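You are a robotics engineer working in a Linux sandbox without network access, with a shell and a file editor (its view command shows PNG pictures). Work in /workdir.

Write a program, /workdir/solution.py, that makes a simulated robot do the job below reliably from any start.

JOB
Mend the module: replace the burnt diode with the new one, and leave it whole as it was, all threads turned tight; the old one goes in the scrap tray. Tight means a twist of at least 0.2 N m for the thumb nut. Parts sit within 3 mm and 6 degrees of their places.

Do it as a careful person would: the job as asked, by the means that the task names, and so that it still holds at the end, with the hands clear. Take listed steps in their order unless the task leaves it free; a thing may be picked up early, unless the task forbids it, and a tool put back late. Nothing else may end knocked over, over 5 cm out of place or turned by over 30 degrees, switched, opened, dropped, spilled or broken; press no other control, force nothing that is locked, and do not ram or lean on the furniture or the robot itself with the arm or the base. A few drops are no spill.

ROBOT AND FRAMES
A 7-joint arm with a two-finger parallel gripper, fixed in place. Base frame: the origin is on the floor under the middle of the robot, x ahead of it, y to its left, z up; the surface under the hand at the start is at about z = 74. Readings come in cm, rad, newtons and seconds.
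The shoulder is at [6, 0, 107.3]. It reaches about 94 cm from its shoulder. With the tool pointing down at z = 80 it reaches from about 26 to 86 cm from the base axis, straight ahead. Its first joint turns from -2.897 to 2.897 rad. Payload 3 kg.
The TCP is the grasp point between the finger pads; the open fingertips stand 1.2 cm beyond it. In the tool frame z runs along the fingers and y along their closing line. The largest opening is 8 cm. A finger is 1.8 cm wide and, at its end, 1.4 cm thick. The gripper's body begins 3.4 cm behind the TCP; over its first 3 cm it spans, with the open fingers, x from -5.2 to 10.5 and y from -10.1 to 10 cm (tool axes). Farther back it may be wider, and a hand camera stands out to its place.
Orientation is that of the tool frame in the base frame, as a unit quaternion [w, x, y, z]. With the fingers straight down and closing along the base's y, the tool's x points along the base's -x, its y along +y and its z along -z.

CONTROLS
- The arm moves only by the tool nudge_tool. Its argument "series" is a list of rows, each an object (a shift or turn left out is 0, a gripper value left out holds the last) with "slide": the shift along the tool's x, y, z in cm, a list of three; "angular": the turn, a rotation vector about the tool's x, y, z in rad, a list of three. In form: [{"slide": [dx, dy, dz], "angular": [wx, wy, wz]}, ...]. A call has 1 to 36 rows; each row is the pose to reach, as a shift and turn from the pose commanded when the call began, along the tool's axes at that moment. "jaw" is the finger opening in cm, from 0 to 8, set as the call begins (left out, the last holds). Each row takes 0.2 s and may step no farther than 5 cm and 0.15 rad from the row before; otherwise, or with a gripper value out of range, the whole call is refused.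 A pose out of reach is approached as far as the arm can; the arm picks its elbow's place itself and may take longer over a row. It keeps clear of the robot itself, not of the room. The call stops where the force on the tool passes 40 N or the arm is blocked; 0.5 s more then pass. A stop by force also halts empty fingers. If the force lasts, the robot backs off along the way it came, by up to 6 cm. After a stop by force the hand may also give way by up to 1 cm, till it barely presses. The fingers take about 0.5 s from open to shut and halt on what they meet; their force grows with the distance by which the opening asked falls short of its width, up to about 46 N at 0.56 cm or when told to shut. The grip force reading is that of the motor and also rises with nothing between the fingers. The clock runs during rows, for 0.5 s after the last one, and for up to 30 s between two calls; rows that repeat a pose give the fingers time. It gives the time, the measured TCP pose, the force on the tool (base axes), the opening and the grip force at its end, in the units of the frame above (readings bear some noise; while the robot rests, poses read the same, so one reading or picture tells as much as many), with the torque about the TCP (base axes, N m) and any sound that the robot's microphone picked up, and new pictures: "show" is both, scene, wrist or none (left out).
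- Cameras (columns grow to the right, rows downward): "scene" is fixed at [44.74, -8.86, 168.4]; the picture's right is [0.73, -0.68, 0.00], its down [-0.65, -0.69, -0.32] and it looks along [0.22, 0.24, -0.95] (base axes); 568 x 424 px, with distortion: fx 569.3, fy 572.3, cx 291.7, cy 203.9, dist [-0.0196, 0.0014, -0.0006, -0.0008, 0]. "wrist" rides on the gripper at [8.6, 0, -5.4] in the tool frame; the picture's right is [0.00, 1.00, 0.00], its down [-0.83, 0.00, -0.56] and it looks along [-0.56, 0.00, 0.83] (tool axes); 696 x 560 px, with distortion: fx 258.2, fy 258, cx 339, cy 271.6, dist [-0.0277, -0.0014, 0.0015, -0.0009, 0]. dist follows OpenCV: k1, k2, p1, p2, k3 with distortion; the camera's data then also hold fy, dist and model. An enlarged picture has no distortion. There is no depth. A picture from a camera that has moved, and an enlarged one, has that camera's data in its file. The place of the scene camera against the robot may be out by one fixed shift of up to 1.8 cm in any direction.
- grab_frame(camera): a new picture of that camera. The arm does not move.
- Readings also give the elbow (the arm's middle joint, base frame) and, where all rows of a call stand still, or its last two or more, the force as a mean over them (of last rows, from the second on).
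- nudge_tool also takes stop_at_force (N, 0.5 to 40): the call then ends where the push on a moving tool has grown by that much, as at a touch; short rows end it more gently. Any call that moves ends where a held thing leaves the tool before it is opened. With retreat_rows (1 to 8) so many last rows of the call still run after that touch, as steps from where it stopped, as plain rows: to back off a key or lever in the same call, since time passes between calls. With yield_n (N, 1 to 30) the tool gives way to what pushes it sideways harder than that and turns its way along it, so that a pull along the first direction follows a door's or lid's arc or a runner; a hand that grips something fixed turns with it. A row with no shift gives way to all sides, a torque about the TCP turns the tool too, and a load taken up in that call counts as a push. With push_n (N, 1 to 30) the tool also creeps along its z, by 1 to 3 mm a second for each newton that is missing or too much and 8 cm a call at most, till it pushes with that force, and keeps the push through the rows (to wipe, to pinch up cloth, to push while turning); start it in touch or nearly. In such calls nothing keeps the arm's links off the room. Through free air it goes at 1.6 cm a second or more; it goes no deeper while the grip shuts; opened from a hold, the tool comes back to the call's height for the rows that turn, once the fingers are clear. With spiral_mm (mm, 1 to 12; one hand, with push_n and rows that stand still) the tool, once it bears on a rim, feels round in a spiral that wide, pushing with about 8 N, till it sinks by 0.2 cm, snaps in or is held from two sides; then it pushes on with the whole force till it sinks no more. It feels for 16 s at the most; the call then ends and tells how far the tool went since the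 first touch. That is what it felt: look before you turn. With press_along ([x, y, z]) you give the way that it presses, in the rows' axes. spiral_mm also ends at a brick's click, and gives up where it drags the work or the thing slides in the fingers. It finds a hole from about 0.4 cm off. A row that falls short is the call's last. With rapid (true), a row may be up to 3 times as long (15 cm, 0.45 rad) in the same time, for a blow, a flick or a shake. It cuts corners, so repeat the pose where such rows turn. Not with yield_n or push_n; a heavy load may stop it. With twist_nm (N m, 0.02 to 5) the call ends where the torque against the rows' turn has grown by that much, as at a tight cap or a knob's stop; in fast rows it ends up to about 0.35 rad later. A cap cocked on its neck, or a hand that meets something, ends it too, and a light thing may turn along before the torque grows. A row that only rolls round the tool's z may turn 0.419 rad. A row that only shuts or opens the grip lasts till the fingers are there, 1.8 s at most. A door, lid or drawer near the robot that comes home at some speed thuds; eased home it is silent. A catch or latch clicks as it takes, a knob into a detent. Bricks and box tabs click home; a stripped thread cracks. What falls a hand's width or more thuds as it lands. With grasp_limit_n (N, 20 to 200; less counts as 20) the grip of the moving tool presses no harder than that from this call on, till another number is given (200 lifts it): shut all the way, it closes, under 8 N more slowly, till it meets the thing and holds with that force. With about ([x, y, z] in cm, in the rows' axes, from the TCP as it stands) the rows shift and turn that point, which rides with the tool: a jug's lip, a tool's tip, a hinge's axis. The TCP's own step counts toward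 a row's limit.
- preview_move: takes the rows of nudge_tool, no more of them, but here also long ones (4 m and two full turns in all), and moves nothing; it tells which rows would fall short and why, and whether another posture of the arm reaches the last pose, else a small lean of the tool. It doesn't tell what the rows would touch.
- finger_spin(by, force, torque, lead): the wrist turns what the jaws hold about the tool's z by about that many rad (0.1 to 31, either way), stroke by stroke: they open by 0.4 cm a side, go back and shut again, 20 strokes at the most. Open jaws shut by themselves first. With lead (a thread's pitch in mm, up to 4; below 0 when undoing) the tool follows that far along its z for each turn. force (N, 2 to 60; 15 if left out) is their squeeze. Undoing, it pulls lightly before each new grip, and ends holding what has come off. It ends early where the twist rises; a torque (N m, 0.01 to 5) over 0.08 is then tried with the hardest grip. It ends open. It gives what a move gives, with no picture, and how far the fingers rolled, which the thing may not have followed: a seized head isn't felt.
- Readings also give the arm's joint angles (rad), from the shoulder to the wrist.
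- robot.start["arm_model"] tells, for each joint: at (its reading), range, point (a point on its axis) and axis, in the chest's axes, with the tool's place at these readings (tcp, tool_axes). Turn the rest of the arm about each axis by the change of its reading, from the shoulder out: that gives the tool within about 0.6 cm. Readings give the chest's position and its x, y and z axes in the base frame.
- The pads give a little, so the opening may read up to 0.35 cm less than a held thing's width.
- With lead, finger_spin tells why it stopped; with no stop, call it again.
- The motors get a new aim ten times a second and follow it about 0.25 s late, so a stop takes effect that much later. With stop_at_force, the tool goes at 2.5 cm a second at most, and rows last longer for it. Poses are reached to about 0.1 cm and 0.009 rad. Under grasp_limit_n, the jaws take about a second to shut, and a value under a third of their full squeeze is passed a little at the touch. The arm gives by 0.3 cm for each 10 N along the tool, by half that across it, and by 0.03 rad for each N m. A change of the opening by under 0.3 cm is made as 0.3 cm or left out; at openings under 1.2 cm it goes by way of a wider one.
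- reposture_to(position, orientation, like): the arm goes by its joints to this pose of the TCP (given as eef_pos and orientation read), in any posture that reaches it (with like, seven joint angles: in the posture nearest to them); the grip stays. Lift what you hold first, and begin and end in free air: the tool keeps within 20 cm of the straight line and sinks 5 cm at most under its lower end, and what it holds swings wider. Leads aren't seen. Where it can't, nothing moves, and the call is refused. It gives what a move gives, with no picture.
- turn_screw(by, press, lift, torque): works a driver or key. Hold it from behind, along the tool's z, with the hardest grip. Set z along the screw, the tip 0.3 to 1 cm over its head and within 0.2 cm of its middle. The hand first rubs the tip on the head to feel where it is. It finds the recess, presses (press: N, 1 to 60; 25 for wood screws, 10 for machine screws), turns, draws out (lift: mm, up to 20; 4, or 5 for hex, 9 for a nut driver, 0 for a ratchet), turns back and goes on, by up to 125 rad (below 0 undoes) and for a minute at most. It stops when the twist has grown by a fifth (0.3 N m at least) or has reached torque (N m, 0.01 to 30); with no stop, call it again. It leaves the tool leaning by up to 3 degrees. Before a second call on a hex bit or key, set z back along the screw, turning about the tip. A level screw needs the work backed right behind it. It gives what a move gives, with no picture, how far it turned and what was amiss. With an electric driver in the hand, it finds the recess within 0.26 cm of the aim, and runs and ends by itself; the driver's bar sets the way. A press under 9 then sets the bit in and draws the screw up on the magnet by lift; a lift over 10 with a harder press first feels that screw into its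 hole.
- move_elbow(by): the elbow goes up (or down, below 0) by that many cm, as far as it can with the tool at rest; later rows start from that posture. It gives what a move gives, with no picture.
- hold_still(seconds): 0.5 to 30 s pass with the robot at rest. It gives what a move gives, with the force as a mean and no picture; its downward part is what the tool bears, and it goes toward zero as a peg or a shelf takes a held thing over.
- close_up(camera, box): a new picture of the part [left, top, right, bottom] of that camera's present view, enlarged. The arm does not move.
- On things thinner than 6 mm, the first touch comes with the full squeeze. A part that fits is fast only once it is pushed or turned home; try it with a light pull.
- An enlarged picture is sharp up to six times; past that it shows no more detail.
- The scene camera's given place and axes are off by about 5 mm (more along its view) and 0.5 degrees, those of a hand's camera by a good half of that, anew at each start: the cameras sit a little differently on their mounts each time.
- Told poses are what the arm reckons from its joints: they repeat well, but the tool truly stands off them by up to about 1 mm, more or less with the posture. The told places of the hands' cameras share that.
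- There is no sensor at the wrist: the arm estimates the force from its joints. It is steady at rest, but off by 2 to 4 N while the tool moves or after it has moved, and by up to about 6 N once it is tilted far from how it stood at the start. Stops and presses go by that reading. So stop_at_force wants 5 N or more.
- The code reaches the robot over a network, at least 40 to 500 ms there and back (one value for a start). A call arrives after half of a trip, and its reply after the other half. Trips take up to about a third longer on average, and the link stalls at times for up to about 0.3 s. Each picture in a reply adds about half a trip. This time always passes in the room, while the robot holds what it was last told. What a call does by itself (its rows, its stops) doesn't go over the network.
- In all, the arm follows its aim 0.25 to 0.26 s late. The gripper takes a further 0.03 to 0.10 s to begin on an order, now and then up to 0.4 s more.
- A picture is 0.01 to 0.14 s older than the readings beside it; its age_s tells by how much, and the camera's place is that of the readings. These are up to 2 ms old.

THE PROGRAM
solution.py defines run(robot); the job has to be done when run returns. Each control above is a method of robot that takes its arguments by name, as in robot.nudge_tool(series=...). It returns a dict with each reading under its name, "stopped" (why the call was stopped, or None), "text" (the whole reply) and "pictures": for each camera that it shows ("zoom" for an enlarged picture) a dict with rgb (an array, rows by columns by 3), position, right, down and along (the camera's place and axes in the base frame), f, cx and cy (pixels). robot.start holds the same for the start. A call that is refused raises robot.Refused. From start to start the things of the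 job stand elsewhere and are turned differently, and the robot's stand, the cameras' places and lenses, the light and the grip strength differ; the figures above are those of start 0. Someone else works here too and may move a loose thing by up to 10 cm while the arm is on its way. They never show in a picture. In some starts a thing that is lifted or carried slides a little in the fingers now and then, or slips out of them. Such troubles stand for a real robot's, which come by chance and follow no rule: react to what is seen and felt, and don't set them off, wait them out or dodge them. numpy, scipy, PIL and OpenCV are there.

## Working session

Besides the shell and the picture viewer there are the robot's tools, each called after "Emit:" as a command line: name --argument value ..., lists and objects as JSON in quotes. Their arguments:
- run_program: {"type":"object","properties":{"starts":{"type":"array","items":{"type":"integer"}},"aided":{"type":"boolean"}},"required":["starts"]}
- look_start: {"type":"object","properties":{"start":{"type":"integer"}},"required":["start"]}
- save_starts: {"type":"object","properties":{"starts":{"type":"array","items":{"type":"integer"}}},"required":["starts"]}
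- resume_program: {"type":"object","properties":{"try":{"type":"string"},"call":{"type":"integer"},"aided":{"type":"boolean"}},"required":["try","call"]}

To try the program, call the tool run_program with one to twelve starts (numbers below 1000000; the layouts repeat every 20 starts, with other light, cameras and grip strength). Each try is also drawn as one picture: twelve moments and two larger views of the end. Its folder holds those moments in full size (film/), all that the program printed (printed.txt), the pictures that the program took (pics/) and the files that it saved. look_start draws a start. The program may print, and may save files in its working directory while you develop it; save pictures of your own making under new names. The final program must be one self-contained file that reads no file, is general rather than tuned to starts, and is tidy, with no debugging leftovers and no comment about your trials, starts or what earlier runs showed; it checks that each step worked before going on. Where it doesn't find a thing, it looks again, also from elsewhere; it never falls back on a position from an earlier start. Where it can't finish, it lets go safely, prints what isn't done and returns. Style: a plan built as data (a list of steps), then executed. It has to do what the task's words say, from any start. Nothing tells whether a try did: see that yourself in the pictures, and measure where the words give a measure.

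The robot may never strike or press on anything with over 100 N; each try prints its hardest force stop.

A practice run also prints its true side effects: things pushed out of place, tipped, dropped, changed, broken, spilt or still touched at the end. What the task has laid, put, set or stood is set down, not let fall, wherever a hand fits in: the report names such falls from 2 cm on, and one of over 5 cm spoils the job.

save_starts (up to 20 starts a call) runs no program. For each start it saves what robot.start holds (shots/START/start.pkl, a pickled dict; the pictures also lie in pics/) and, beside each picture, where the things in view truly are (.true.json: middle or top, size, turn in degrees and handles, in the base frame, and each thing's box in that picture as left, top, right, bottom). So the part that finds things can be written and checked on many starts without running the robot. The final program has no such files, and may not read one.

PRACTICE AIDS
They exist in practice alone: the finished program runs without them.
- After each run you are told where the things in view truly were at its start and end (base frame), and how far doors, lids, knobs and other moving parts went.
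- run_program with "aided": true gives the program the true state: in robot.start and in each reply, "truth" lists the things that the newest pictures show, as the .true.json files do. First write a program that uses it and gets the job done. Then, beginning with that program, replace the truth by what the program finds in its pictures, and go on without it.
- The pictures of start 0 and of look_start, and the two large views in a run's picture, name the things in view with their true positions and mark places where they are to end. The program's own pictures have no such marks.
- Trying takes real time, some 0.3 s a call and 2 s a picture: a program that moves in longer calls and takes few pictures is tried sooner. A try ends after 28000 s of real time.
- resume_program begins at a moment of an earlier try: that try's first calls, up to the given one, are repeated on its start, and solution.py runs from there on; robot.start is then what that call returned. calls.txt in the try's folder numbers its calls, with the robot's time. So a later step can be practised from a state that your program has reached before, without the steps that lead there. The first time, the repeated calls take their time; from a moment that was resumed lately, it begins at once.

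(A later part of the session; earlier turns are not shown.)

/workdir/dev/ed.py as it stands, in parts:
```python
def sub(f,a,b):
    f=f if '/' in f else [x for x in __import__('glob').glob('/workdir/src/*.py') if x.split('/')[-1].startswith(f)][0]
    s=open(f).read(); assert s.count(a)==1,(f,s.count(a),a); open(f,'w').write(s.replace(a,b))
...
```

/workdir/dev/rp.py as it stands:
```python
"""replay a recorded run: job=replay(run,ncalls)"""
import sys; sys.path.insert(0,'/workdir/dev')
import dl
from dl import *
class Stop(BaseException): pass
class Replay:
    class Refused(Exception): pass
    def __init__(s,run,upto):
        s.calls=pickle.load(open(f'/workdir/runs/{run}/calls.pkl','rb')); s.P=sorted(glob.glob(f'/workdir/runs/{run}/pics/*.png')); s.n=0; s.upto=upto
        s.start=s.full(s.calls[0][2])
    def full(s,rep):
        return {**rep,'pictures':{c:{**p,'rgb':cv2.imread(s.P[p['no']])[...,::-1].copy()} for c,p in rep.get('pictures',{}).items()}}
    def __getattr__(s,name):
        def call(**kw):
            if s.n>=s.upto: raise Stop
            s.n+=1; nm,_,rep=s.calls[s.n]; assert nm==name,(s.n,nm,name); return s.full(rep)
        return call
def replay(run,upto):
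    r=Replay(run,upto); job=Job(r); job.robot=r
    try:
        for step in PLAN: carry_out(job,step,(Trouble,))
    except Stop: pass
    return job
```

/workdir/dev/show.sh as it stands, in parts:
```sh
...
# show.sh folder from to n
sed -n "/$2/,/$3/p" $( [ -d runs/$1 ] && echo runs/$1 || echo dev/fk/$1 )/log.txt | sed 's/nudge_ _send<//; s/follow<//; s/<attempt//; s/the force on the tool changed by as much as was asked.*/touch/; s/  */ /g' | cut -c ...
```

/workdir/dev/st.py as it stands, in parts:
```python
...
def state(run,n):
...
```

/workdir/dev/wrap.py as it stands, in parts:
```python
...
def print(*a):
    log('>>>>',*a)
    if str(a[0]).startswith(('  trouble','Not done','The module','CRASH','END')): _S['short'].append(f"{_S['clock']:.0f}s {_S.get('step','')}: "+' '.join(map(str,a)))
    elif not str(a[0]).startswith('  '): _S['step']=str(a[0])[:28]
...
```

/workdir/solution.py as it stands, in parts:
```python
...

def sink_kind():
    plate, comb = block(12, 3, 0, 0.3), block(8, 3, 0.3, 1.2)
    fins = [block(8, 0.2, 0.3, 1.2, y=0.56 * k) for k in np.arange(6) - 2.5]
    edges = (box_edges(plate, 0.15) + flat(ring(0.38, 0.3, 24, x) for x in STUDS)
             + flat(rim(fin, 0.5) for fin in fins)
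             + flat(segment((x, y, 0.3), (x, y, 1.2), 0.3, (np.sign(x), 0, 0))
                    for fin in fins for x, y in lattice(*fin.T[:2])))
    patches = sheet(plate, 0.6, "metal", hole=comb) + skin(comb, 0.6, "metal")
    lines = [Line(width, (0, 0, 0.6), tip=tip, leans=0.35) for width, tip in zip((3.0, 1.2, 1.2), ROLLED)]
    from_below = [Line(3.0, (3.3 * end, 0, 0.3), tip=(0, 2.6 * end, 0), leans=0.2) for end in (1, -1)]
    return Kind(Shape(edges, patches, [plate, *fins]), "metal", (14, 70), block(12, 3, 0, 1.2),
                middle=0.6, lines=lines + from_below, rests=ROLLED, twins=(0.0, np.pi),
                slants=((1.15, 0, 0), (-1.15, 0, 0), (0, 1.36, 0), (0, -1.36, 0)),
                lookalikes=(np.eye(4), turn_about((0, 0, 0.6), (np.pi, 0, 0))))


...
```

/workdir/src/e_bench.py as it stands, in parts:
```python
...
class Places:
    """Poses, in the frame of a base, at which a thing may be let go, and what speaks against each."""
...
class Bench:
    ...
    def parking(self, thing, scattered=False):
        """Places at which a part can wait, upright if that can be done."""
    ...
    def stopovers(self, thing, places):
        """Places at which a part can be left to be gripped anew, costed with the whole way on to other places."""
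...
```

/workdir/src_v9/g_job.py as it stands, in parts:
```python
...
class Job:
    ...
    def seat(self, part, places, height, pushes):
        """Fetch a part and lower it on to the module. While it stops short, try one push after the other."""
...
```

```bash
cd /workdir; sed 's/nudge_ _send<//; s/follow<//; s/<attempt//; s/the force on the tool changed by as much as was asked.*/touch/; s/  */ /g' runs/054_start174/log.txt | grep -v "fit _identify\|fit fit_simp" | cut -c1-190 | sed -n 8,50p; cat runs/054_start174/printed.txt | tail -5 | cut -c1-200
```

```text
[ 820.9 #6] _cross 2 {'jaw': np.float64(4.3)} [42.78 60.86 80.58] F [1.0, 2.5, 0.7] w 4.29 0.0 q7 1.257
[ 821.9 #7] move 2 {} [42.78 60.86 80.59] F [0.6, 3.7, 1.4] w 4.29 0.1 q7 1.255
[ 825.1 #8] feel 13 {'stop_at_force': 6.0} [42.76 60.89 76.57] F [1.1, 4.0, 0.8] w 4.29 0.0 q7 1.22
[ 826.4 #9] set_jaw<seize 2 {'jaw': 0} [42.76 60.88 76.56] F [1.2, 3.9, 0.8] w 2.92 46.9 q7 1.22
[ 826.4 #9] put heat sink seize<pick<bring hand [ 40.5 63.87 75.74 80.51 160.76 -2.37] err [-0. -0.05 -0.06] yaw 179.8 tilt 180
[ 828.2 #10] lift 6 {} [42.72 60.88 78.55] F [1.0, 3.5, 0.5] w 2.92 46.9 q7 1.239
[ 835.1 #11] _cross 30 {} [ 9.5 72.26 86.19] F [1.1, 4.2, -1.0] w 2.92 47.0 q7 -1.471
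[ 837.0 #12] _cross 6 {} [ 3.5 74.18 86.47] F [-0.4, 4.7, 0.4] w 2.92 47.3 q7 -1.819
[ 837.0 #13] put heat sink check_in_hand<hover<set_down hand [ 2.31 75.27 83. -89.56 36.36 109.5 ] err [-0.11 0.08 0.02] yaw -178.5 tilt 79
[ 838.3 #14] move 2 {} [ 3.61 74.16 86.48] F [1.4, 4.6, 0.7] w 2.92 47.5 q7 -1.829
[ 841.7 #15] feel 15 {'stop_at_force': 6.0} [ 3.63 74.19 83.35] F [0.8, 4.6, 2.2] w 2.92 46.6 q7 -1.923 stopped in row 14: touch
[ 841.7 #15] put heat sink leave<set_down<bring [ 1.98 75.66 74. -0. -0. 135.97] err [-0.12 -0.04 -5.4 ] yaw -179.0 tilt 78
[ 842.9 #16] set_jaw<let_go 2 {'jaw': np.float64(4.3)} [ 3.62 74.19 83.36] F [0.3, 3.7, 2.5] w 4.33 0.0 q7 -1.92
[ 845.1 #17] move 8 {} [ 3.65 74.15 87.3 ] F [-0.4, 5.3, 0.2] w 4.33 0.0 q7 -1.862
[ 850.0 #18] _cross 21 {'jaw': 8.0} [ 1.93 75.62 89.07] F [-0.2, 1.2, 1.1] w 8.0 0.1 q7 0.543
[ 853.6 #20] _cross 14 {'jaw': 8.0} [ 2. 75.72 89.02] F [0.1, 1.0, 0.3] w 8.0 0.1 q7 -0.857
[ 861.5 #22] _cross 14 {'jaw': 8.0} [ 3.36 74.72 83.65] F [0.0, 0.8, 1.2] w 8.0 0.0 q7 0.532
[ 865.1 #24] _cross 14 {'jaw': 8.0} [ 3.31 74.69 83.57] F [1.0, 1.5, 0.8] w 8.0 0.1 q7 -0.836
[ 865.1 #25] fit _fit_seated<_identify<find pic [7, 8] share 0.00 change [ 0. 0. 0. 0. 0. -0.] 0.0s
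[ 865.1 #25] put heat sink note<_identify<find [ 3.35 74.68 74. 0. -0. 136.1 ] err [-0.05 -0.02 0. ] yaw -179.9 tilt 0
[ 871.2 #26] _cross 13 {'jaw': 8.0} [30.51 65.56 85.91] F [-0.7, 2.6, 1.0] w 8.0 0.0 q7 -1.147
[ 871.2 #27] fit inspect<bring<seat pic [9] share 0.85 change [-0.02 0.03 0. 0. 0. 0.02] 0.1s
[ 871.2 #27] put module inspect<bring<seat [ 30.42 65.57 74. 0. 0. -44.01] err [-0.08 -0.03 0.05] yaw -0.0 tilt 0
[ 874.7 #28] _cross 13 {'jaw': np.float64(6.3)} [ 3.36 74.7 79.46] F [-0.6, 2.4, 0.5] w 6.32 0.1 q7 -0.73
[ 874.7 #29] put heat sink check<look_closely<pick [ 3.36 74.68 74. 0. -0. 136.06] err [-0.04 -0.02 0. ] yaw -179.9 tilt 0
[ 876.1 #30] _cross 2 {'jaw': np.float64(4.3)} [ 3.35 74.7 79.48] F [-0.6, 2.3, 0.7] w 4.29 0.0 q7 -0.73
[ 877.1 #31] move 2 {} [ 3.34 74.71 79.48] F [0.2, 2.7, 0.6] w 4.29 0.1 q7 -0.724
[ 880.3 #32] feel 13 {'stop_at_force': 6.0} [ 3.33 74.7 75.48] F [-0.8, 2.9, 1.4] w 4.29 0.1 q7 -0.721
[ 881.5 #33] set_jaw<seize 2 {'jaw': 0} [ 3.33 74.7 75.5 ] F [0.3, 3.0, 0.3] w 2.89 47.3 q7 -0.721
[ 881.5 #33] put heat sink seize<pick<bring hand [ 3.36 74.68 74. -0.15 -0.15 136.06] err [-0.04 0.08 0. ] yaw -179.9 tilt 0
[ 883.3 #34] lift 6 {} [ 3.34 74.68 77.49] F [-0.5, 1.4, 0.5] w 2.89 46.9 q7 -0.719
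[ 885.7 #35] _cross 24 {} [10.89 72.26 80.32] F [0.0, 1.8, 0.7] w 0.0 32.6 q7 -0.082 stopped in row 10: the held thing left the tool; the commanded pose is now the measured one
[ 885.7 #35] >>>> trouble: it slipped out of the fingers
[ 885.7 #35] put heat sink lose<recover [10.89 72.22 78.82 -0.13 -0.13 88.54] err [ 2.09 -0.98 3.72] yaw 178.5 tilt 15
[ 886.9 #36] set_jaw<let_go 2 {'jaw': 1.3} [10.89 72.24 80.3 ] F [0.2, 1.7, 0.8] w 1.29 0.1 q7 -0.082
[ 889.1 #37] move 8 {} [10.91 72.24 84.29] F [-1.0, 1.7, 0.7] w 1.29 0.0 q7 -0.077
[ 891.6 #38] _cross 9 {'jaw': 8.0} [10.92 72.23 89.09] F [0.5, 2.3, 1.7] w 8.0 0.1 q7 0.52
[ 895.2 #40] _cross 14 {'jaw': 8.0} [10.87 72.24 89.12] F [-0.2, 1.7, 1.0] w 8.0 0.0 q7 -0.866
[ 902.8 #42] _cross 14 {'jaw': 8.0} [ 8.8 73.19 84.86] F [-0.5, 1.9, 0.7] w 8.0 0.0 q7 0.506
[ 906.5 #44] _cross 14 {'jaw': 8.0} [ 8.84 73.2 84.83] F [0.6, 1.6, 0.5] w 8.0 0.0 q7 -0.859
[ 906.5 #45] fit _fit_seated<_identify<find pic [13, 14] share 0.46 change [ 0.05 -0.4 0.02 -1.19 -1. 1.05] 0.0s
[ 906.5 #45] put heat sink note<_identify<find [ 8.88 73.14 75.1 -15.89 -3.56 90.34] err [-0.05 0.02 -0.02] yaw -180.0 tilt 15
[ 911.8 #46] _cross 11 {'jaw': 8.0} [30.41 65.58 86.06] F [-0.1, 2.7, 1.0] w 8.0 0.0 q7 -1.134
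    if _S['n']>60: raise SystemError('too many calls')
                   ^^^^^^^^^^^^^^^^^^^^^^^^^^^^^^^^^^^
SystemError: too many calls

938s put the heat sink back: END cpu 17s mem 285
```

View /workdir/runs/054_start174/film.png

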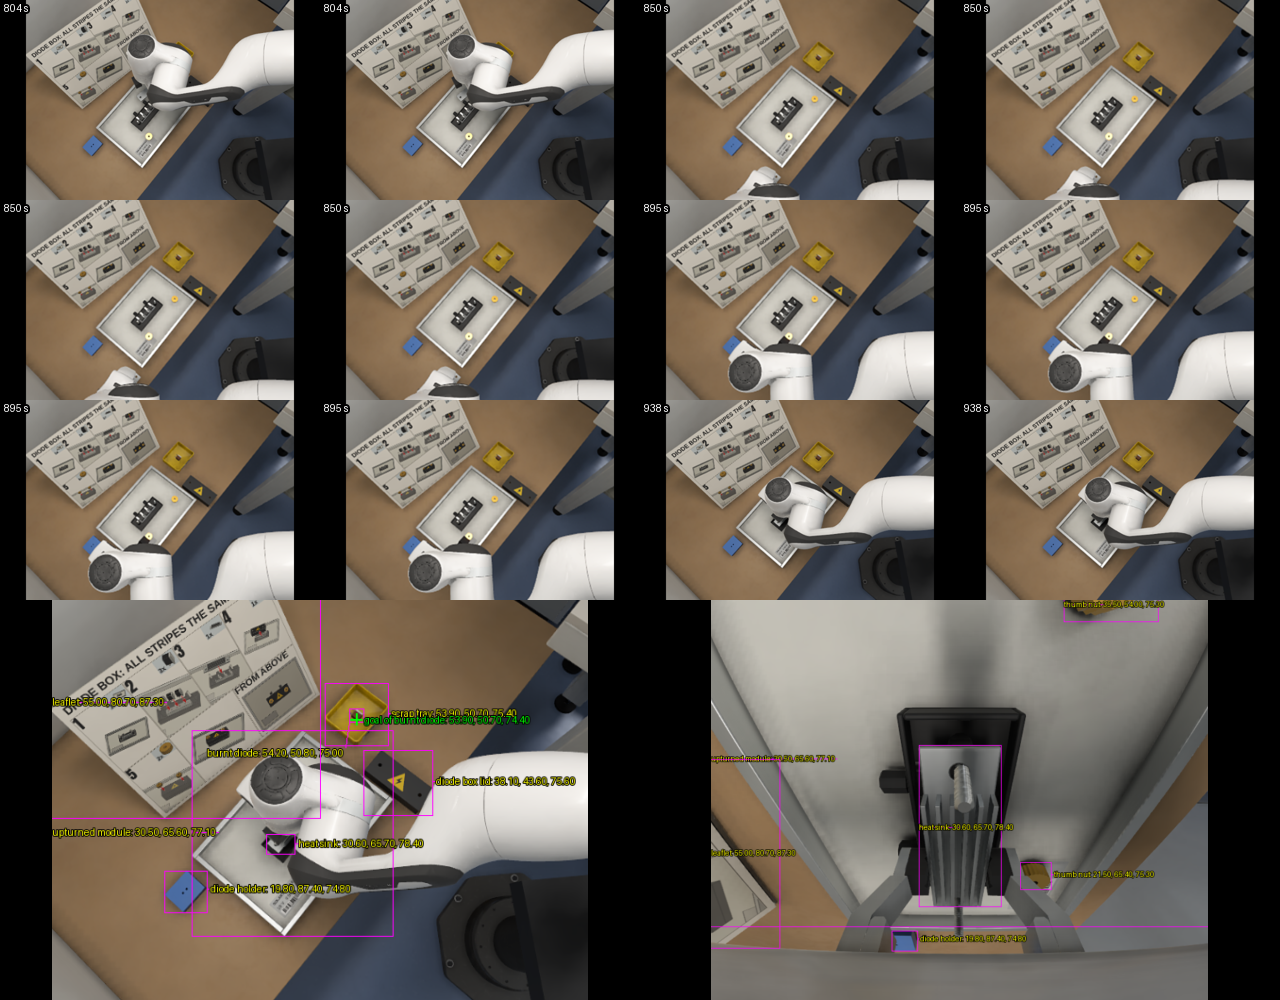

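```bash
cd /workdir/dev; export OMP_NUM_THREADS=1 OPENBLAS_NUM_THREADS=1 PYTHONPATH=$PYTHONPATH:.; cat > t_m.py <<'E'
from st import *
import tracemalloc,time,dl
job=state('050_start178',389); b=job.bench
for name,places in (('new diode',None),('heat sink',None),('first nut',None),('lid',None)):
    s=b[name]; places=Places(b.module,s.seat[None],most_lean=0.25)
    for ml in (1.0,1.35):
        Bench.parking.__globals__['MOST_PARKING_LEAN']=ml
        tracemalloc.start(); t=time.time(); st=b.stopovers(s,places); print(name,ml,len(st.local),'MB',tracemalloc.get_traced_memory()[1]>>20,round(time.time()-t,1),'s',np.sort(st.costs)[[0,20 if len(st.costs)>20 else -1]].round(2)); tracemalloc.stop()
E
python t_m.py; sed -n 1,30p fake.py | cut -c1-200; grep -h "END cpu" ../runs/050_*/printed.txt
```

```text
new diode 1.0 1920 MB 67 5.4 s [11.6  15.18]
new diode 1.35 1920 MB 30 5.8 s [11.6  15.18]
heat sink 1.0 512 MB 47 0.8 s [3.8 4.5]
heat sink 1.35 512 MB 47 0.9 s [3.8 4.5]
first nut 1.0 1536 MB 32 2.8 s [4.44 4.77]
first nut 1.35 1536 MB 38 2.8 s [4.44 4.77]
lid 1.0 40 MB 62 0.6 s [4.01 5.72]
lid 1.35 40 MB 62 0.5 s [4.01 5.72]
"""crude offline stand-in: python fake.py seed [fault=step:kind ...]"""
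import sys, os
sys.path.insert(0,'/workdir/dev')
from dl import *
G={}; exec(compile(source()+open('/workdir/dev/wrap.py').read(),'sol','exec'),G)
def boxf(b,col):
    out=[]
    for ax in range(3):
        for sd in (0,1):
            a,c=(ax+1)%3,(ax+2)%3; q=np.zeros((4,3)); q[:,ax]=b[sd,ax]; q[:,a]=b[[0,1,1,0],a]; q[:,c]=b[[0,0,1,1],c]
            out.append((q if sd else q[::-1],col))
    return out
def disc(r,z,col,x=0,y=0,n=20,up=True):
    a=np.arange(n)*2*np.pi/n; q=np.c_[x+r*np.cos(a),y+r*np.sin(a),np.full(n,z)]; return [(q if up else q[::-1],col)]
def cyl(r,z0,z1,col,x=0,y=0,n=12):
    t=disc(r,z1,col,x,y,n)[0][0]; b=t*[1,1,0]+[0,0,z0]
    return [(t,col),(b[::-1],col)]+[(np.array([b[i],b[(i+1)%n],t[(i+1)%n],t[i]]),col) for i in range(n)]
DK,GO,PA,TA,ME=(42,42,42),(170,125,35),(180,180,175),(130,100,72),(130,133,136)
def dio(col): return boxf(block(1.4,1.2,.9,2.7,-.2),col)+boxf(block(.4,1.2,.9,2.7,.7),(135,135,135))+cyl(.15,0,.9,(190,150,90),-.45,n=8)+cyl(.15,0,.9,(190,150,90),.45,n=8)
MESH={'module':boxf(BACK_SHEET,PA)+flat(boxf(w,(140,142,145)) for w in walls(FRAME,BACK_SHEET))+boxf(block(13.58,5.58,.6,1.0),(25,25,25))+flat(boxf(w,DK) for w in walls(BOX_BASE,block(13,5,0,1)))+boxf
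 'lid':boxf(LID.bounds,DK)+[(np.array([(-2,-1.64,3.205),(2,-1.64,3.205),(0,1.78,3.205)]),(190,150,20))]+flat(disc(.38,3.205,(90,70,50),x) for x in STUDS),
 'heat sink':flat(boxf(b,ME) for b in SINK.shape.boxes)+flat(disc(.38,.305,(80,60,40),x) for x in STUDS),
 'nut':cyl(1.32,.5,1.5,GO,n=24)+cyl(.8,0,.5,(150,110,30),n=24)+disc(.32,1.505,(70,40,10))+disc(.32,-.005,(70,40,10),up=False),
 'diode':dio(DK),'burnt diode':dio((85,48,32)),
 'scrap tray':flat(boxf(b,(190,150,20)) for b in TRAY.solids),'holder':boxf(HOLDER.bounds,(60,100,170)),
 'leaflet':[(np.array([(-21,0,0),(21,0,0),(21,14,26),(-21,14,26.)]),PA)],
 'table':boxf(block(130,62,-2,0,x=18,y=14),TA)}
KIND={'module':MODULE,'lid':LID,'heat sink':SINK,'nut':NUT,'diode':DIODE,'burnt diode':BURNT_DIODE,'scrap tray':TRAY,'holder':HOLDER,'leaflet':LEAFLET}
def render(cam,f,cx,cy,size,items):
    W,H=size; im=np.zeros((H,W,3),np.float32)+(50,60,85); zb=np.full((H,W),1e9,np.float32); B=inverse(cam)
1063s screw the first thumb nut on: END cpu 101s mem 249
1010s screw the first thumb nut on: END cpu 103s mem 249
1388s screw the first thumb nut on: END cpu 201s mem 251
1259s screw the first thumb nut on: END cpu 149s mem 253
1248s screw the first thumb nut on: END cpu 185s mem 266
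941s screw the first thumb nut on: END cpu 67s mem 284
816s plug in the new diode: END cpu 133s mem 250
2579s put the heat sink back: END cpu 461s mem 270
1746s screw the first thumb nut on: END cpu 294s mem 283
1225s screw the first thumb nut on: END cpu 145s mem 253
```

```bash
cd /workdir/dev; export OMP_NUM_THREADS=1 OPENBLAS_NUM_THREADS=1 PYTHONPATH=$PYTHONPATH:.; python - <<'E'
from ed import *
sub('b_','''def sink_kind():
''','''def sink_kind():
    """If it lies on its fins, it is taken by one end, stood on the other and left to tip over."""
''')
E
cd ..; cat src/*.py > solution.py; awk 'length>120' solution.py; python -m pyflakes solution.py 2>&1 | head; diff final_v1.py solution.py; cat src/c_vision.py | sed -n 1,140p
```

```text
python3.13: No module named pyflakes
6a7
> import re
260c261
<     """A way to shut the fingers on a thing: along its x axis, turned about its z and then about its x axis."""
---
>     """A way to shut the fingers on a thing: along its x axis, turned about its z and then tipped."""
262c263
<     height: float                               # of the point on its z axis that the line runs through
---
>     point: tuple                                # that the line runs through
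264c265
<     roll: float = 0.0
---
>     tip: tuple = (0, 0, 0)
334c335,336
<                 hollow=3.0, middle=2.0, lines=(Line(5.6, 2.0, leans=0.35),), lookalikes=(np.eye(4), spin(np.pi)))
---
>                 hollow=3.0, middle=2.0, lines=(Line(5.6, (0, 0, 2.0), leans=0.35),),
>                 lookalikes=(np.eye(4), spin(np.pi)))
337a340
>     """If it lies on its fins, it is taken by one end, stood on the other and left to tip over."""
345,347c348,352
<     lines = [Line(width, 0.6, roll=roll, leans=0.35) for width, roll in ((3.0, 0), (1.2, np.pi / 2), (1.2, -np.pi / 2))]
<     return Kind(Shape(edges, patches, [plate, *fins]), "metal", (14, 70), block(12, 3, 0, 1.2), middle=0.6, lines=lines,
<                 rests=ROLLED, slants=((1.15, 0, 0), (-1.15, 0, 0)), twins=(0.0, np.pi),
---
>     lines = [Line(width, (0, 0, 0.6), tip=tip, leans=0.35) for width, tip in zip((3.0, 1.2, 1.2), ROLLED)]
>     from_below = [Line(3.0, (3.3 * end, 0, 0.3), tip=(0, 2.6 * end, 0), leans=0.2) for end in (1, -1)]
>     return Kind(Shape(edges, patches, [plate, *fins]), "metal", (14, 70), block(12, 3, 0, 1.2),
>                 middle=0.6, lines=lines + from_below, rests=ROLLED, twins=(0.0, np.pi),
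>                 slants=((1.15, 0, 0), (-1.15, 0, 0), (0, 1.36, 0), (0, -1.36, 0)),
363,365c368,370
<     return Kind(shape, "gold", (1.5, 10), block(2.64, 2.64, 0, 1.5), middle=0.75, lines=(Line(2.62, 0.75, 0.0),),
<                 rests=ROLLED, slants=tuple((turn, 0, 0) for turn in (0.45, -0.45, 1.75, -1.75)),
<                 twins=tuple(np.arange(12) * np.pi / 6),
---
>     return Kind(shape, "gold", (1.5, 10), block(2.64, 2.64, 0, 1.5), middle=0.75, rests=ROLLED,
>                 lines=(Line(2.62, (0, 0, 0.75), 0.0),), twins=tuple(np.arange(12) * np.pi / 6),
>                 slants=tuple((turn, 0, 0) for turn in (0.45, -0.45, 1.75, -1.75)),
382,383c387,388
<     lines = [Line(1.2, 2.0), Line(1.8, 1.6, 0.0), *(Line(2.7, 1.35, roll=roll, leans=0.1, slack=0.15)
<                                                     for roll in (quarter, -quarter))]
---
>     lines = [Line(1.2, (0, 0, 2.0)), Line(1.8, (0, 0, 1.6), 0.0),
>              *(Line(2.7, (0, 0, 1.35), tip=tip, leans=0.1, slack=0.15) for tip in ROLLED[1:3])]
1057,1058c1062,1070
<     def spin_fingers(self, **arguments):
<         return self._order(self.robot.finger_spin, **arguments)["text"]
---
>     def spin_off(self, **arguments):
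>         """Undo what is between the fingers. Tells whether it has come off."""
>         return "come off" in self._order(self.robot.finger_spin, **arguments)["text"]
> 
>     def spin_tight(self, torque, **arguments):
>         """Turn what is between the fingers in. Gives the twist that stopped it, in N m; 0 if none did."""
>         told = self._order(self.robot.finger_spin, torque=torque, **arguments)["text"]
>         slipping = re.search(r"turns too hard.* ([\d.]+) N m", told)
>         return torque if "twist at the wrist rose" in told else float(slipping[1]) if slipping else 0.0
1068c1080
< MOST_LEAN = 1.0
---
> MOST_LEAN, MOST_PARKING_LEAN = 1.0, 1.35
1178c1190
<     return np.array([pose(line.height * UP, (line.roll, 0, 0)) @ tool_at([0, 0, 0, line.angle + side, 0, 0])
---
>     return np.array([pose(line.point, line.tip) @ tool_at([0, 0, 0, line.angle + side, 0, 0])
1197a1210
>         self.barred = []                        # tool poses that the hand could not get to
1239c1252,1258
<         return np.maximum(np.maximum(np.abs(x) - 35, np.minimum(np.abs(x) - 15, -16 - y)), 0)
---
>         return np.maximum(np.maximum(np.abs(x) - 32, np.minimum(np.abs(x) - 15, -16 - y)), 0)
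> 
>     def hazard(self, tools):
>         """What speaks against tool poses: a hand that is past the table's ends, or near where it could not get to."""
>         ends = np.abs(carried(inverse(self.module.frame) @ tools, HAND_CORNERS)[..., 0]).max(1)
>         nearness = sum(np.exp(-length((tools - tool) * (6, 6, 6, 1), axis=(1, 2)) / 8) for tool in self.barred)
>         return 3 * np.maximum(ends - WORK_SPACE[1, 0] + 2, 0) + 6 * nearness
1274a1294
>             self.barred.append(target)
1284c1304
<         costs = np.abs(choices) @ (1.0, 0.08, 0.1) + 0.4 * self.trespass(tools[:, :3, 3])
---
>         costs = np.abs(choices) @ (1.0, 0.08, 0.1) + 0.4 * self.trespass(tools[:, :3, 3]) + self.hazard(tools)
1298,1299c1318
<         ends = np.abs(carried(inverse(self.module.frame) @ tools[fine], HAND_CORNERS)[..., 0]).max(1)
<         effort[fine] += 3 * np.maximum(ends - WORK_SPACE[1, 0] + 2, 0)
---
>         effort[fine] += self.hazard(tools[fine])
1457c1476
<         return Places(self.module, *map(np.array, zip(*options)))
---
>         return Places(self.module, *map(np.array, zip(*options)), MOST_PARKING_LEAN)
1483c1502
<         return Places(self.module, parking.local, parking.costs + after)
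---
>         return Places(self.module, parking.local, parking.costs + after, parking.most_lean)
1847c1866
< TIGHTENING_TORQUE = 0.4
---
> TIGHT, TIGHTENING_TORQUE = 0.2, 0.4             # N m
1875a1895
>             self.bench.barred.append(grip.tool)
2072c2092
<             if "come off" in self.arm.spin_fingers(by=-5.4, force=30, lead=-LIFTING_LEAD):
---
>             if self.arm.spin_off(by=-5.4, force=30, lead=-LIFTING_LEAD):
2105,2106c2125,2127
<             told = self.arm.spin_fingers(by=12, force=50, lead=10 * THREAD_PITCH, torque=TIGHTENING_TORQUE)
<             if "twist at the wrist rose" in told or "turns too hard" in told:
---
>             twist = self.arm.spin_tight(TIGHTENING_TORQUE, by=12, force=50, lead=10 * THREAD_PITCH)
>             if twist > TIGHT:
>                 print(f"  tight at {twist:.2f} N m")
2253c2274,2275
<     job, troubles = Job(robot), (Trouble, robot.Refused)
---
>     job = Job(robot)
>     troubles = (Trouble, robot.Refused, ValueError, IndexError)  # the last two: sums on a picture that shows nothing
# ---------------------------------------------------------------------------------------------
# Pictures
# ---------------------------------------------------------------------------------------------


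def soft_step(values, middle, width):
    return np.tanh((values - middle) / width)


def guess_white(rgb):
    """How white paper may look in a picture, from the tint of its palest parts."""
    pixels = cv2.blur(rgb.astype(np.float32), (5, 5))[::4, ::4].reshape(-1, 3) + 1
    paleness = np.where(pixels.max(1) < 250, pixels.min(1), 0)
    palest = pixels[paleness >= np.percentile(paleness, 90)]
    return 190.0 * np.median(palest / palest[:, 1:2], axis=0)


class View:
    """A picture with its camera. Hiders are (pose, box) pairs that stand before the lens."""

    def __init__(self, picture, white=175.0, mounting=np.eye(4), hiders=()):
        self.picture = picture
        self.gain = np.float32(175.0 / white)
        self.size = np.array(picture["rgb"].shape[1::-1])
        self.told = np.eye(4)
        axes = np.column_stack([picture[name] for name in ("right", "down", "along")])
        self.told[:3, :3] = Rotation.from_matrix(axes).as_matrix()
        self.told[:3, 3] = picture["position"]
        self.camera = self.told @ mounting
        self.focal = np.array([picture["f"], picture.get("fy", picture["f"])])
        self.centre = np.array([picture["cx"], picture["cy"]])
        self.distortion = picture.get("dist", np.zeros(5))
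        self.hiders = list(hiders)

    @property
    def rgb(self):
        return self.picture["rgb"] * self.gain

    @property
    def eye(self):
        return self.camera[:3, 3]

    def pixels(self, local):
        """Pixels of points given in the camera's frame."""
        slopes = np.clip(local[..., :2] / np.maximum(local[..., 2:], 1e-3), -2.0, 2.0)
        x, y = slopes[..., 0], slopes[..., 1]
        k1, k2, p1, p2 = self.distortion[:4]
        r2 = x * x + y * y
        radial = 1 + k1 * r2 + k2 * r2 * r2
        bent = np.stack([x * radial + 2 * p1 * x * y + p2 * (r2 + 2 * x * x),
                         y * radial + p1 * (r2 + 2 * y * y) + 2 * p2 * x * y], -1)
        return bent * self.focal + self.centre

    def project(self, points):
        return self.pixels(placed(inverse(self.camera), points))

    def holds(self, pixels, border=0):
        return ((pixels >= border) & (pixels <= self.size - 1 - border)).all(-1)

    def on_level(self, pixel, z):
        """Where the ray through a pixel meets a level plane, or None."""
        matrix = np.array([[self.focal[0], 0, self.centre[0]], [0, self.focal[1], self.centre[1]], [0, 0, 1]])
        slopes = cv2.undistortPoints(np.array([[pixel]], float), matrix, np.array(self.distortion, float))
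        ray = self.camera[:3, :3] @ (*slopes[0, 0], 1.0)
        return self.eye + ray * (z - self.eye[2]) / ray[2] if ray[2] < -0.2 else None

    def scale_at(self, point):
        """Pixels for each cm at a point."""
        return self.focal[0] / max(placed(inverse(self.camera), point)[2], 1.0)

    def hidden(self, points, hiders=()):
        """Which points lie behind a box."""
        result = np.zeros(len(points), bool)
        for frame, box in [*self.hiders, *hiders]:
            back = inverse(frame)
            start = placed(back, points)
            ray = placed(back, self.eye) - start
            ray = ray / length(ray, axis=1, keepdims=True) + 1e-9
            crossings = (box[:, None] + np.array([0.03, -0.03])[:, None, None] - start) / ray
            result |= crossings.max(0).min(1) > np.maximum(crossings.min(0).max(1), 0.05)
        return result

    def covered(self, boxes):
        """Which pixels lie within the outline of one of some (pose, box) pairs."""
        mask = np.zeros(self.size[::-1], np.uint8)
        for frame, box in boxes:
            local = placed(inverse(self.camera) @ frame, lattice(*np.linspace(*box, 5).T))
            if (local[:, 2] > 0.5).sum() > 2:
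                pixels = self.pixels(local[local[:, 2] > 0.5])
                cv2.fillConvexPoly(mask, cv2.convexHull(np.rint(pixels).astype(np.int32)), 1)
        return mask > 0

    @cached_property
    def colours(self):
        """By name, how well each pixel suits a colour, from -1 to 1; 0 where it is hidden."""
        smooth = cv2.GaussianBlur(self.rgb, (0, 0), 0.9)
        red, green, blue = np.moveaxis(np.log(smooth + 6), -1, 0)
        level = smooth.max(-1)
        warmth, yellowness = red - blue, 2 * green - red - blue
        neutral = soft_step(0.2, np.abs(warmth), 0.06)
        gold = np.minimum(soft_step(warmth, 0.8, 0.12), soft_step(yellowness, 0.25, 0.1))
        dark = np.min([soft_step(76, level, 12), -gold, soft_step(0.45, warmth * (level / 50) ** 2, 0.1)], 0)
        burnt = np.minimum(soft_step(red - green, 0.33, 0.06), soft_step(0.1, yellowness, 0.1))
        colours = {
            "gold": gold,
            "not gold": -gold,
            "table": np.min([soft_step(warmth, 0.25, 0.06), -gold, -dark], 0),
            "pale": np.minimum(neutral, soft_step(level, 85, 15)),
            "metal": np.minimum(neutral, soft_step(level, 30, 8)),
            "stripe": np.minimum(soft_step(0.35, np.abs(warmth), 0.08), soft_step(level, 55, 12)),
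            "dark": dark,
            "blue": np.minimum(soft_step(-warmth, 0.55, 0.12), soft_step(level, 60, 12)),
            "burnt": burnt,
            "scorched": np.maximum(burnt, dark),
        }
        shown = ~self.covered(self.hiders)
        return {name: np.float16(value * shown) for name, value in colours.items()}

    def read(self, image, pixels, *layers):
        """The values of an image of this picture's size at some pixels; 0 outside it."""
        column, row = np.moveaxis(np.clip(np.rint(pixels).astype(int), 0, self.size - 1), -1, 0)
        return np.float32(image[(*layers, row, column)]) * self.holds(pixels)

    def colour_at(self, name, pixels):
        return self.read(self.colours[name], pixels)


class Clues(View):
    """A picture's colours and edges, less those that some things at known places account for."""
    WAYS = 8

    def __init__(self, view, things):
        vars(self).update(vars(view), colours=dict(view.colours))
        for name, likes in (("gold", ["gold"]), ("dark", ["dark", "scorched"])):
            known = self.covered((thing.frame, box) for thing in things if thing.kind.colour in likes
                                 for box in thing.kind.coloured or [thing.kind.bounds])
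            self.colours[name] = np.minimum(self.colours[name], np.float16(np.where(known, 0.3, 1.0)))
        self.colours["scorched"] = np.maximum(self.colours["burnt"], self.colours["dark"])
        edges, ways = self._edges()
        edges &= np.take_along_axis(self._outlines(things), np.rint(ways[None]).astype(int) % self.WAYS, 0)[0] == 0
```

Emit:
run_program --starts '[5010,5011,5012,5013,5014,5015,5016,5017,5018,5019]'

```text
start 5010: the program ran to its end; ended at 810 s after 332 calls; force stops 0; side effects: none; picture: runs/055_start5010/film.png
truly, at the start (base frame, cm): upturned module middle [68.3, 18.3, 77.1], turned -88.0 degrees; diode box lid middle [68.3, 18.3, 77.8], turned -88.0 degrees; diode middle [78.5, 47.0, 75.3], turned -4.0 degrees; thumb nut middle [68.1, 23.3, 80.1], turned -88.0 degrees; thumb nut middle [68.5, 13.3, 80.1], turned -88.0 degrees; scrap tray top [68.8, -7.2, 74.4], turned -90.0 degrees; scrap tray middle [68.8, -7.2, 75.4], turned -90.0 degrees
truly, at the end (base frame, cm): upturned module middle [67.8, 19.4, 77.1], turned -87.0 degrees; diode box lid middle [67.9, 19.4, 77.8], turned -87.0 degrees; thumb nut middle [67.6, 24.4, 80.1], turned 27.0 degrees; thumb nut middle [68.1, 14.4, 80.1], turned 88.0 degrees; burnt diode middle [67.7, -6.5, 75.0], turned -134.0 degrees; scrap tray top [68.8, -7.2, 74.4], turned -90.0 degrees; scrap tray middle [68.8, -7.2, 75.4], turned -90.0 degrees; diode holder middle [70.8, 42.8, 74.8], turned -90.0 degrees
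survey the table
find the scrap tray
find the new diode
take off the first thumb nut
take off the second thumb nut
take off the lid
look at the heat sink
take off the heat sink
look at the diodes
put the burnt diode in the scrap tray
plug in the new diode
  trouble: the new diode does not go home
put the heat sink back
put the lid back
screw the second thumb nut on tight
  tight at 0.40 N m
screw the first thumb nut on tight
  tight at 0.40 N m
The module is mended.

start 5011: the program ran to its end; ended at 698 s after 300 calls; force stops 0; side effects: none; picture: runs/055_start5011/film.png
truly, at the start (base frame, cm): upturned module middle [22.9, 55.3, 77.1], turned -47.0 degrees; diode box lid middle [22.9, 55.3, 77.8], turned -47.0 degrees; diode middle [6.4, 67.4, 75.3], turned 141.0 degrees; thumb nut middle [19.5, 58.9, 80.1], turned -47.0 degrees; thumb nut middle [26.3, 51.6, 80.1], turned -47.0 degrees; scrap tray top [43.1, 40.0, 74.4], turned -45.0 degrees; scrap tray middle [43.1, 40.0, 75.4], turned -45.0 degrees
truly, at the end (base frame, cm): upturned module middle [22.6, 55.4, 77.1], turned -47.0 degrees; diode box lid middle [22.6, 55.5, 77.8], turned -47.0 degrees; thumb nut middle [19.2, 59.1, 80.1], turned 96.0 degrees; thumb nut middle [26.1, 51.8, 80.1], turned 93.0 degrees; burnt diode middle [41.6, 39.9, 75.0], turned -90.0 degrees; scrap tray top [43.2, 40.0, 74.4], turned -45.0 degrees; scrap tray middle [43.2, 40.0, 75.4], turned -45.0 degrees; diode holder middle [9.2, 76.8, 74.8], turned -45.0 degrees; leaflet middle [43.4, 76.5, 87.3], turned -51.0 degrees
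survey the table
find the scrap tray
find the new diode
take off the first thumb nut
take off the second thumb nut
take off the lid
look at the heat sink
take off the heat sink
look at the diodes
put the burnt diode in the scrap tray
plug in the new diode
put the heat sink back
put the lid back
screw the second thumb nut on tight
  tight at 0.40 N m
screw the first thumb nut on tight
  tight at 0.40 N m
The module is mended.

start 5012: the program ran to its end; ended at 777 s after 308 calls; force stops 0; side effects: none; picture: runs/055_start5012/film.png
truly, at the start (base frame, cm): upturned module middle [62.0, 24.6, 77.1], turned -91.0 degrees; diode box lid middle [62.0, 24.6, 77.8], turned -91.0 degrees; diode middle [80.3, 40.9, 75.3], turned -144.0 degrees; thumb nut middle [62.1, 29.6, 80.1], turned -91.0 degrees; thumb nut middle [61.9, 19.6, 80.1], turned -91.0 degrees; scrap tray top [68.8, -2.2, 74.4], turned -90.0 degrees; scrap tray middle [68.8, -2.2, 75.4], turned -90.0 degrees
truly, at the end (base frame, cm): upturned module middle [61.3, 24.7, 77.1], turned -92.0 degrees; diode box lid middle [61.4, 24.6, 77.8], turned -92.0 degrees; thumb nut middle [61.5, 29.7, 80.1], turned -21.0 degrees; thumb nut middle [61.1, 19.7, 80.1], turned 73.0 degrees; burnt diode middle [67.3, -1.2, 75.0], turned -135.0 degrees; scrap tray top [68.9, -2.2, 74.4], turned -90.0 degrees; scrap tray middle [68.9, -2.2, 75.4], turned -90.0 degrees; diode holder middle [70.8, 47.8, 74.8], turned -90.0 degrees
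survey the table
find the scrap tray
find the new diode
take off the first thumb nut
take off the second thumb nut
take off the lid
look at the heat sink
take off the heat sink
look at the diodes
put the burnt diode in the scrap tray
plug in the new diode
put the heat sink back
put the lid back
screw the second thumb nut on tight
  tight at 0.40 N m
screw the first thumb nut on tight
  tight at 0.40 N m
The module is mended.

start 5013: the program ran to its end; ended at 765 s after 305 calls; force stops 0; side effects: none; picture: runs/055_start5013/film.png
truly, at the start (base frame, cm): upturned module middle [35.4, 49.4, 77.1], turned -48.0 degrees; diode box lid middle [35.4, 49.4, 77.8], turned -48.0 degrees; diode middle [18.6, 74.7, 75.3], turned -13.0 degrees; thumb nut middle [32.0, 53.2, 80.1], turned -48.0 degrees; thumb nut middle [38.7, 45.7, 80.1], turned -48.0 degrees; scrap tray top [57.3, 33.0, 74.4], turned -45.0 degrees; scrap tray middle [57.3, 33.0, 75.4], turned -45.0 degrees
truly, at the end (base frame, cm): upturned module middle [35.5, 49.5, 77.1], turned -48.0 degrees; diode box lid middle [35.5, 49.6, 77.8], turned -49.0 degrees; thumb nut middle [32.1, 53.2, 80.1], turned -28.0 degrees; thumb nut middle [38.8, 45.8, 80.1], turned 120.0 degrees; burnt diode middle [55.4, 32.7, 75.0], turned -91.0 degrees; scrap tray top [57.4, 33.0, 74.4], turned -45.0 degrees; scrap tray middle [57.4, 33.0, 75.4], turned -45.0 degrees; diode holder middle [23.3, 69.7, 74.8], turned -45.0 degrees; leaflet middle [45.4, 75.2, 87.3], turned -44.0 degrees
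survey the table
find the scrap tray
find the new diode
take off the first thumb nut
take off the second thumb nut
take off the lid
look at the heat sink
take off the heat sink
look at the diodes
put the burnt diode in the scrap tray
plug in the new diode
put the heat sink back
put the lid back
screw the second thumb nut on tight
  tight at 0.40 N m
screw the first thumb nut on tight
  tight at 0.40 N m
The module is mended.

start 5014: the program ran to its end; ended at 853 s after 375 calls; force stops 0; side effects: none; picture: runs/055_start5014/film.png
truly, at the start (base frame, cm): upturned module middle [30.8, 65.7, 77.1], turned -44.0 degrees; diode box lid middle [30.8, 65.7, 77.8], turned -44.0 degrees; diode middle [10.6, 75.9, 75.3], turned -71.0 degrees; thumb nut middle [27.2, 69.2, 80.1], turned -44.0 degrees; thumb nut middle [34.4, 62.2, 80.1], turned -44.0 degrees; scrap tray top [53.7, 50.6, 74.4], turned -45.0 degrees; scrap tray middle [53.7, 50.6, 75.4], turned -45.0 degrees
truly, at the end (base frame, cm): upturned module middle [30.5, 65.8, 77.1], turned -44.0 degrees; diode box lid middle [30.5, 65.8, 77.8], turned -43.0 degrees; thumb nut middle [26.9, 69.2, 80.1], turned 96.0 degrees; thumb nut middle [34.2, 62.3, 80.1], turned -71.0 degrees; burnt diode middle [51.9, 50.7, 75.0], turned -89.0 degrees; scrap tray top [53.8, 50.6, 74.4], turned -45.0 degrees; scrap tray middle [53.8, 50.6, 75.4], turned -45.0 degrees; diode holder middle [19.8, 87.4, 74.8], turned -45.0 degrees; leaflet middle [55.0, 80.7, 87.3], turned -53.0 degrees
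survey the table
find the scrap tray
find the new diode
take off the first thumb nut
take off the second thumb nut
take off the lid
look at the heat sink
take off the heat sink
look at the diodes
put the burnt diode in the scrap tray
plug in the new diode
put the heat sink back
put the lid back
screw the second thumb nut on tight
  trouble: it slipped out of the fingers
  tight at 0.40 N m
screw the first thumb nut on tight
  tight at 0.40 N m
The module is mended.

start 5015: the program ran to its end; ended at 714 s after 297 calls; force stops 0; side effects: none; picture: runs/055_start5015/film.png
truly, at the start (base frame, cm): upturned module middle [36.7, 56.7, 77.1], turned -50.0 degrees; diode box lid middle [36.7, 56.7, 77.8], turned -50.0 degrees; diode middle [23.6, 81.6, 75.3], turned 30.0 degrees; thumb nut middle [33.6, 60.5, 80.1], turned -50.0 degrees; thumb nut middle [39.9, 52.8, 80.1], turned -50.0 degrees; scrap tray top [53.7, 36.5, 74.4], turned -45.0 degrees
truly, at the end (base frame, cm): upturned module middle [36.6, 56.8, 77.1], turned -50.0 degrees; diode box lid middle [36.7, 56.7, 77.8], turned -50.0 degrees; thumb nut middle [33.4, 60.6, 80.1], turned 49.0 degrees; thumb nut middle [39.8, 53.0, 80.1], turned 87.0 degrees; burnt diode middle [53.6, 36.2, 75.7], turned -91.0 degrees; scrap tray top [53.8, 36.5, 74.4], turned -45.0 degrees; scrap tray middle [53.8, 36.5, 75.4], turned -45.0 degrees; diode holder middle [19.8, 73.3, 74.8], turned -45.0 degrees; leaflet middle [53.1, 80.2, 87.3], turned -51.0 degrees
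survey the table
find the scrap tray
find the new diode
take off the first thumb nut
take off the second thumb nut
take off the lid
look at the heat sink
take off the heat sink
look at the diodes
put the burnt diode in the scrap tray
plug in the new diode
put the heat sink back
put the lid back
screw the second thumb nut on tight
  tight at 0.40 N m
screw the first thumb nut on tight
  tight at 0.40 N m
The module is mended.

start 5016: the program ran to its end; ended at 844 s after 332 calls; force stops 0; side effects: none; picture: runs/055_start5016/film.png
truly, at the start (base frame, cm): upturned module middle [42.1, 56.3, 77.1], turned -40.0 degrees; diode box lid middle [42.1, 56.3, 77.8], turned -40.0 degrees; diode middle [24.8, 80.7, 75.3], turned 79.0 degrees; thumb nut middle [38.2, 59.6, 80.1], turned -40.0 degrees; thumb nut middle [45.9, 53.1, 80.1], turned -40.0 degrees; scrap tray top [64.3, 40.0, 74.4], turned -45.0 degrees
truly, at the end (base frame, cm): upturned module middle [42.0, 56.5, 77.1], turned -41.0 degrees; diode box lid middle [42.0, 56.5, 77.8], turned -40.0 degrees; thumb nut middle [38.2, 59.7, 80.1], turned 106.0 degrees; thumb nut middle [45.8, 53.2, 80.1], turned 106.0 degrees; burnt diode middle [66.1, 40.3, 75.0], turned -89.0 degrees; scrap tray top [64.4, 40.1, 74.4], turned -45.0 degrees; scrap tray middle [64.4, 40.1, 75.4], turned -45.0 degrees; diode holder middle [30.4, 76.8, 74.8], turned -45.0 degrees
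survey the table
find the scrap tray
find the new diode
take off the first thumb nut
take off the second thumb nut
take off the lid
look at the heat sink
take off the heat sink
look at the diodes
put the burnt diode in the scrap tray
plug in the new diode
put the heat sink back
put the lid back
screw the second thumb nut on tight
  tight at 0.40 N m
screw the first thumb nut on tight
  trouble: it slipped out of the fingers
  tight at 0.40 N m
The module is mended.

start 5017: the program ran to its end; ended at 748 s after 301 calls; force stops 0; side effects: none; picture: runs/055_start5017/film.png
truly, at the start (base frame, cm): upturned module middle [36.4, 64.1, 77.1], turned -44.0 degrees; diode box lid middle [36.4, 64.1, 77.8], turned -44.0 degrees; diode middle [13.8, 78.7, 75.3], turned 79.0 degrees; thumb nut middle [32.8, 67.6, 80.1], turned -44.0 degrees; thumb nut middle [40.0, 60.6, 80.1], turned -44.0 degrees; scrap tray top [57.3, 47.1, 74.4], turned -45.0 degrees
truly, at the end (base frame, cm): upturned module middle [36.3, 64.4, 77.1], turned -44.0 degrees; diode box lid middle [36.3, 64.5, 77.8], turned -44.0 degrees; thumb nut middle [32.7, 67.8, 80.1], turned 110.0 degrees; thumb nut middle [39.9, 60.9, 80.1], turned 105.0 degrees; burnt diode middle [55.7, 47.0, 75.0], turned -91.0 degrees; scrap tray top [57.3, 47.1, 74.4], turned -45.0 degrees; scrap tray middle [57.3, 47.1, 75.4], turned -45.0 degrees; diode holder middle [23.3, 83.9, 74.8], turned -45.0 degrees
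survey the table
find the scrap tray
find the new diode
take off the first thumb nut
take off the second thumb nut
take off the lid
look at the heat sink
take off the heat sink
look at the diodes
put the burnt diode in the scrap tray
plug in the new diode
put the heat sink back
put the lid back
screw the second thumb nut on tight
  tight at 0.40 N m
screw the first thumb nut on tight
  tight at 0.40 N m
The module is mended.

start 5018: the program ran to its end; ended at 823 s after 332 calls; force stops 0; side effects: none; picture: runs/055_start5018/film.png
truly, at the start (base frame, cm): upturned module middle [32.2, 44.3, 77.1], turned -51.0 degrees; diode box lid middle [32.2, 44.3, 77.8], turned -51.0 degrees; diode middle [30.0, 79.6, 75.3], turned -70.0 degrees; thumb nut middle [29.0, 48.2, 80.1], turned -51.0 degrees; thumb nut middle [35.4, 40.4, 80.1], turned -51.0 degrees; scrap tray top [53.7, 29.4, 74.4], turned -45.0 degrees; scrap tray middle [53.7, 29.4, 75.4], turned -45.0 degrees; leaflet middle [57.9, 67.4, 87.3], turned -41.0 degrees; diode holder middle [19.8, 66.2, 74.8], turned -45.0 degrees
truly, at the end (base frame, cm): upturned module middle [31.9, 44.4, 77.1], turned -50.0 degrees; diode box lid middle [31.9, 44.5, 77.8], turned -50.0 degrees; thumb nut middle [28.7, 48.3, 80.1], turned 47.0 degrees; thumb nut middle [35.1, 40.6, 80.1], turned 104.0 degrees; burnt diode middle [52.1, 29.4, 75.0], turned -88.0 degrees; scrap tray top [53.8, 29.4, 74.4], turned -45.0 degrees; scrap tray middle [53.8, 29.4, 75.4], turned -45.0 degrees; diode holder middle [19.8, 66.2, 74.8], turned -45.0 degrees
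survey the table
find the scrap tray
find the new diode
take off the first thumb nut
take off the second thumb nut
take off the lid
look at the heat sink
take off the heat sink
look at the diodes
put the burnt diode in the scrap tray
plug in the new diode
put the heat sink back
put the lid back
screw the second thumb nut on tight
  tight at 0.40 N m
screw the first thumb nut on tight
  tight at 0.40 N m
The module is mended.

start 5019: the program ran to its end; ended at 751 s after 298 calls; force stops 0; side effects: none; picture: runs/055_start5019/film.png
truly, at the start (base frame, cm): upturned module middle [34.0, 66.6, 77.1], turned -47.0 degrees; diode box lid middle [34.0, 66.6, 77.8], turned -47.0 degrees; diode middle [15.6, 80.4, 75.3], turned 153.0 degrees; thumb nut middle [30.6, 70.2, 80.1], turned -47.0 degrees; thumb nut middle [37.4, 62.9, 80.1], turned -47.0 degrees; scrap tray top [53.7, 50.7, 74.4], turned -45.0 degrees
truly, at the end (base frame, cm): upturned module middle [33.8, 66.4, 77.1], turned -47.0 degrees; diode box lid middle [33.9, 66.4, 77.8], turned -47.0 degrees; thumb nut middle [30.3, 70.1, 80.1], turned 106.0 degrees; thumb nut middle [37.2, 62.7, 80.1], turned 106.0 degrees; burnt diode middle [52.2, 50.6, 75.0], turned -91.0 degrees; scrap tray top [53.8, 50.7, 74.4], turned -45.0 degrees; scrap tray middle [53.8, 50.7, 75.4], turned -45.0 degrees; diode holder middle [19.8, 87.4, 74.8], turned -45.0 degrees
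survey the table
find the scrap tray
find the new diode
take off the first thumb nut
take off the second thumb nut
take off the lid
look at the heat sink
take off the heat sink
look at the diodes
put the burnt diode in the scrap tray
plug in the new diode
put the heat sink back
put the lid back
screw the second thumb nut on tight
  tight at 0.40 N m
screw the first thumb nut on tight
  tight at 0.40 N m
The module is mended.
```

```bash
cd /workdir && cp solution.py final_v2.py && export OMP_NUM_THREADS=1 OPENBLAS_NUM_THREADS=1 && cat dev/sheet.py && python dev/sheet.py 'runs/055_*'; ls runs/055_start5010; ls runs/055_start5010/pics | wc -l
```

```text
import sys,glob,json,cv2,numpy as np
def side(run):
    Z=[(f,json.load(open(f[:-4]+'.json'))) for f in sorted(glob.glob(run+'/pics/*zoom*.png'))]
    p,r=np.array(Z[-1][1]['position']),np.array(Z[-1][1]['right'])
    return [f for f,d in Z[5:] if abs(d['position'][2]-p[2])<0.3 and np.dot(d['right'],r)>0.99 and np.linalg.norm(np.subtract(d['position'],p))<(float(sys.argv[2]) if len(sys.argv)>2 else 3)]
rows=[]
for run in sorted(glob.glob(sys.argv[1])):
    S=side(run); print(run,[s.split('/')[-1][:3] for s in S])
    ims=[]
    for f in [S[k] for k in (-6,-5,-4,-1)] if len(S)>=6 else S[-4:]:
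        im=cv2.imread(f); h=im.shape[0]; im=cv2.resize(im[int(h*.2):int(h*.85)],(380,198),interpolation=cv2.INTER_AREA)
        im=(255*(im/255)**0.7).astype(np.uint8); cv2.putText(im,run[-4:]+' '+f.split('/')[-1][:3],(2,12),0,0.45,(0,0,255),1); ims.append(im)
    rows.append(np.hstack(ims+[0*ims[0]]*(4-len(ims))))
for k in range(0,len(rows),5): cv2.imwrite(f'dev/t{k//5}.png',np.vstack(rows[k:k+5]))
runs/055_start5010 ['142', '161', '237', '260', '284', '330', '377']
runs/055_start5011 ['136', '154', '205', '229', '252', '300', '344']
runs/055_start5012 ['136', '155', '214', '237', '261', '309', '354']
runs/055_start5013 ['142', '161', '210', '234', '257', '302', '349']
runs/055_start5014 ['135', '157', '205', '231', '266', '379', '425']
runs/055_start5015 ['136', '155', '204', '227', '252', '297', '342']
runs/055_start5016 ['137', '157', '216', '239', '264', '313', '379']
runs/055_start5017 ['136', '154', '203', '227', '250', '298', '345']
runs/055_start5018 ['149', '168', '241', '264', '287', '333', '378']
runs/055_start5019 ['137', '155', '206', '230', '254', '300', '344']
calls.txt
film
film.png
pics
printed.txt
solution.py
154
```

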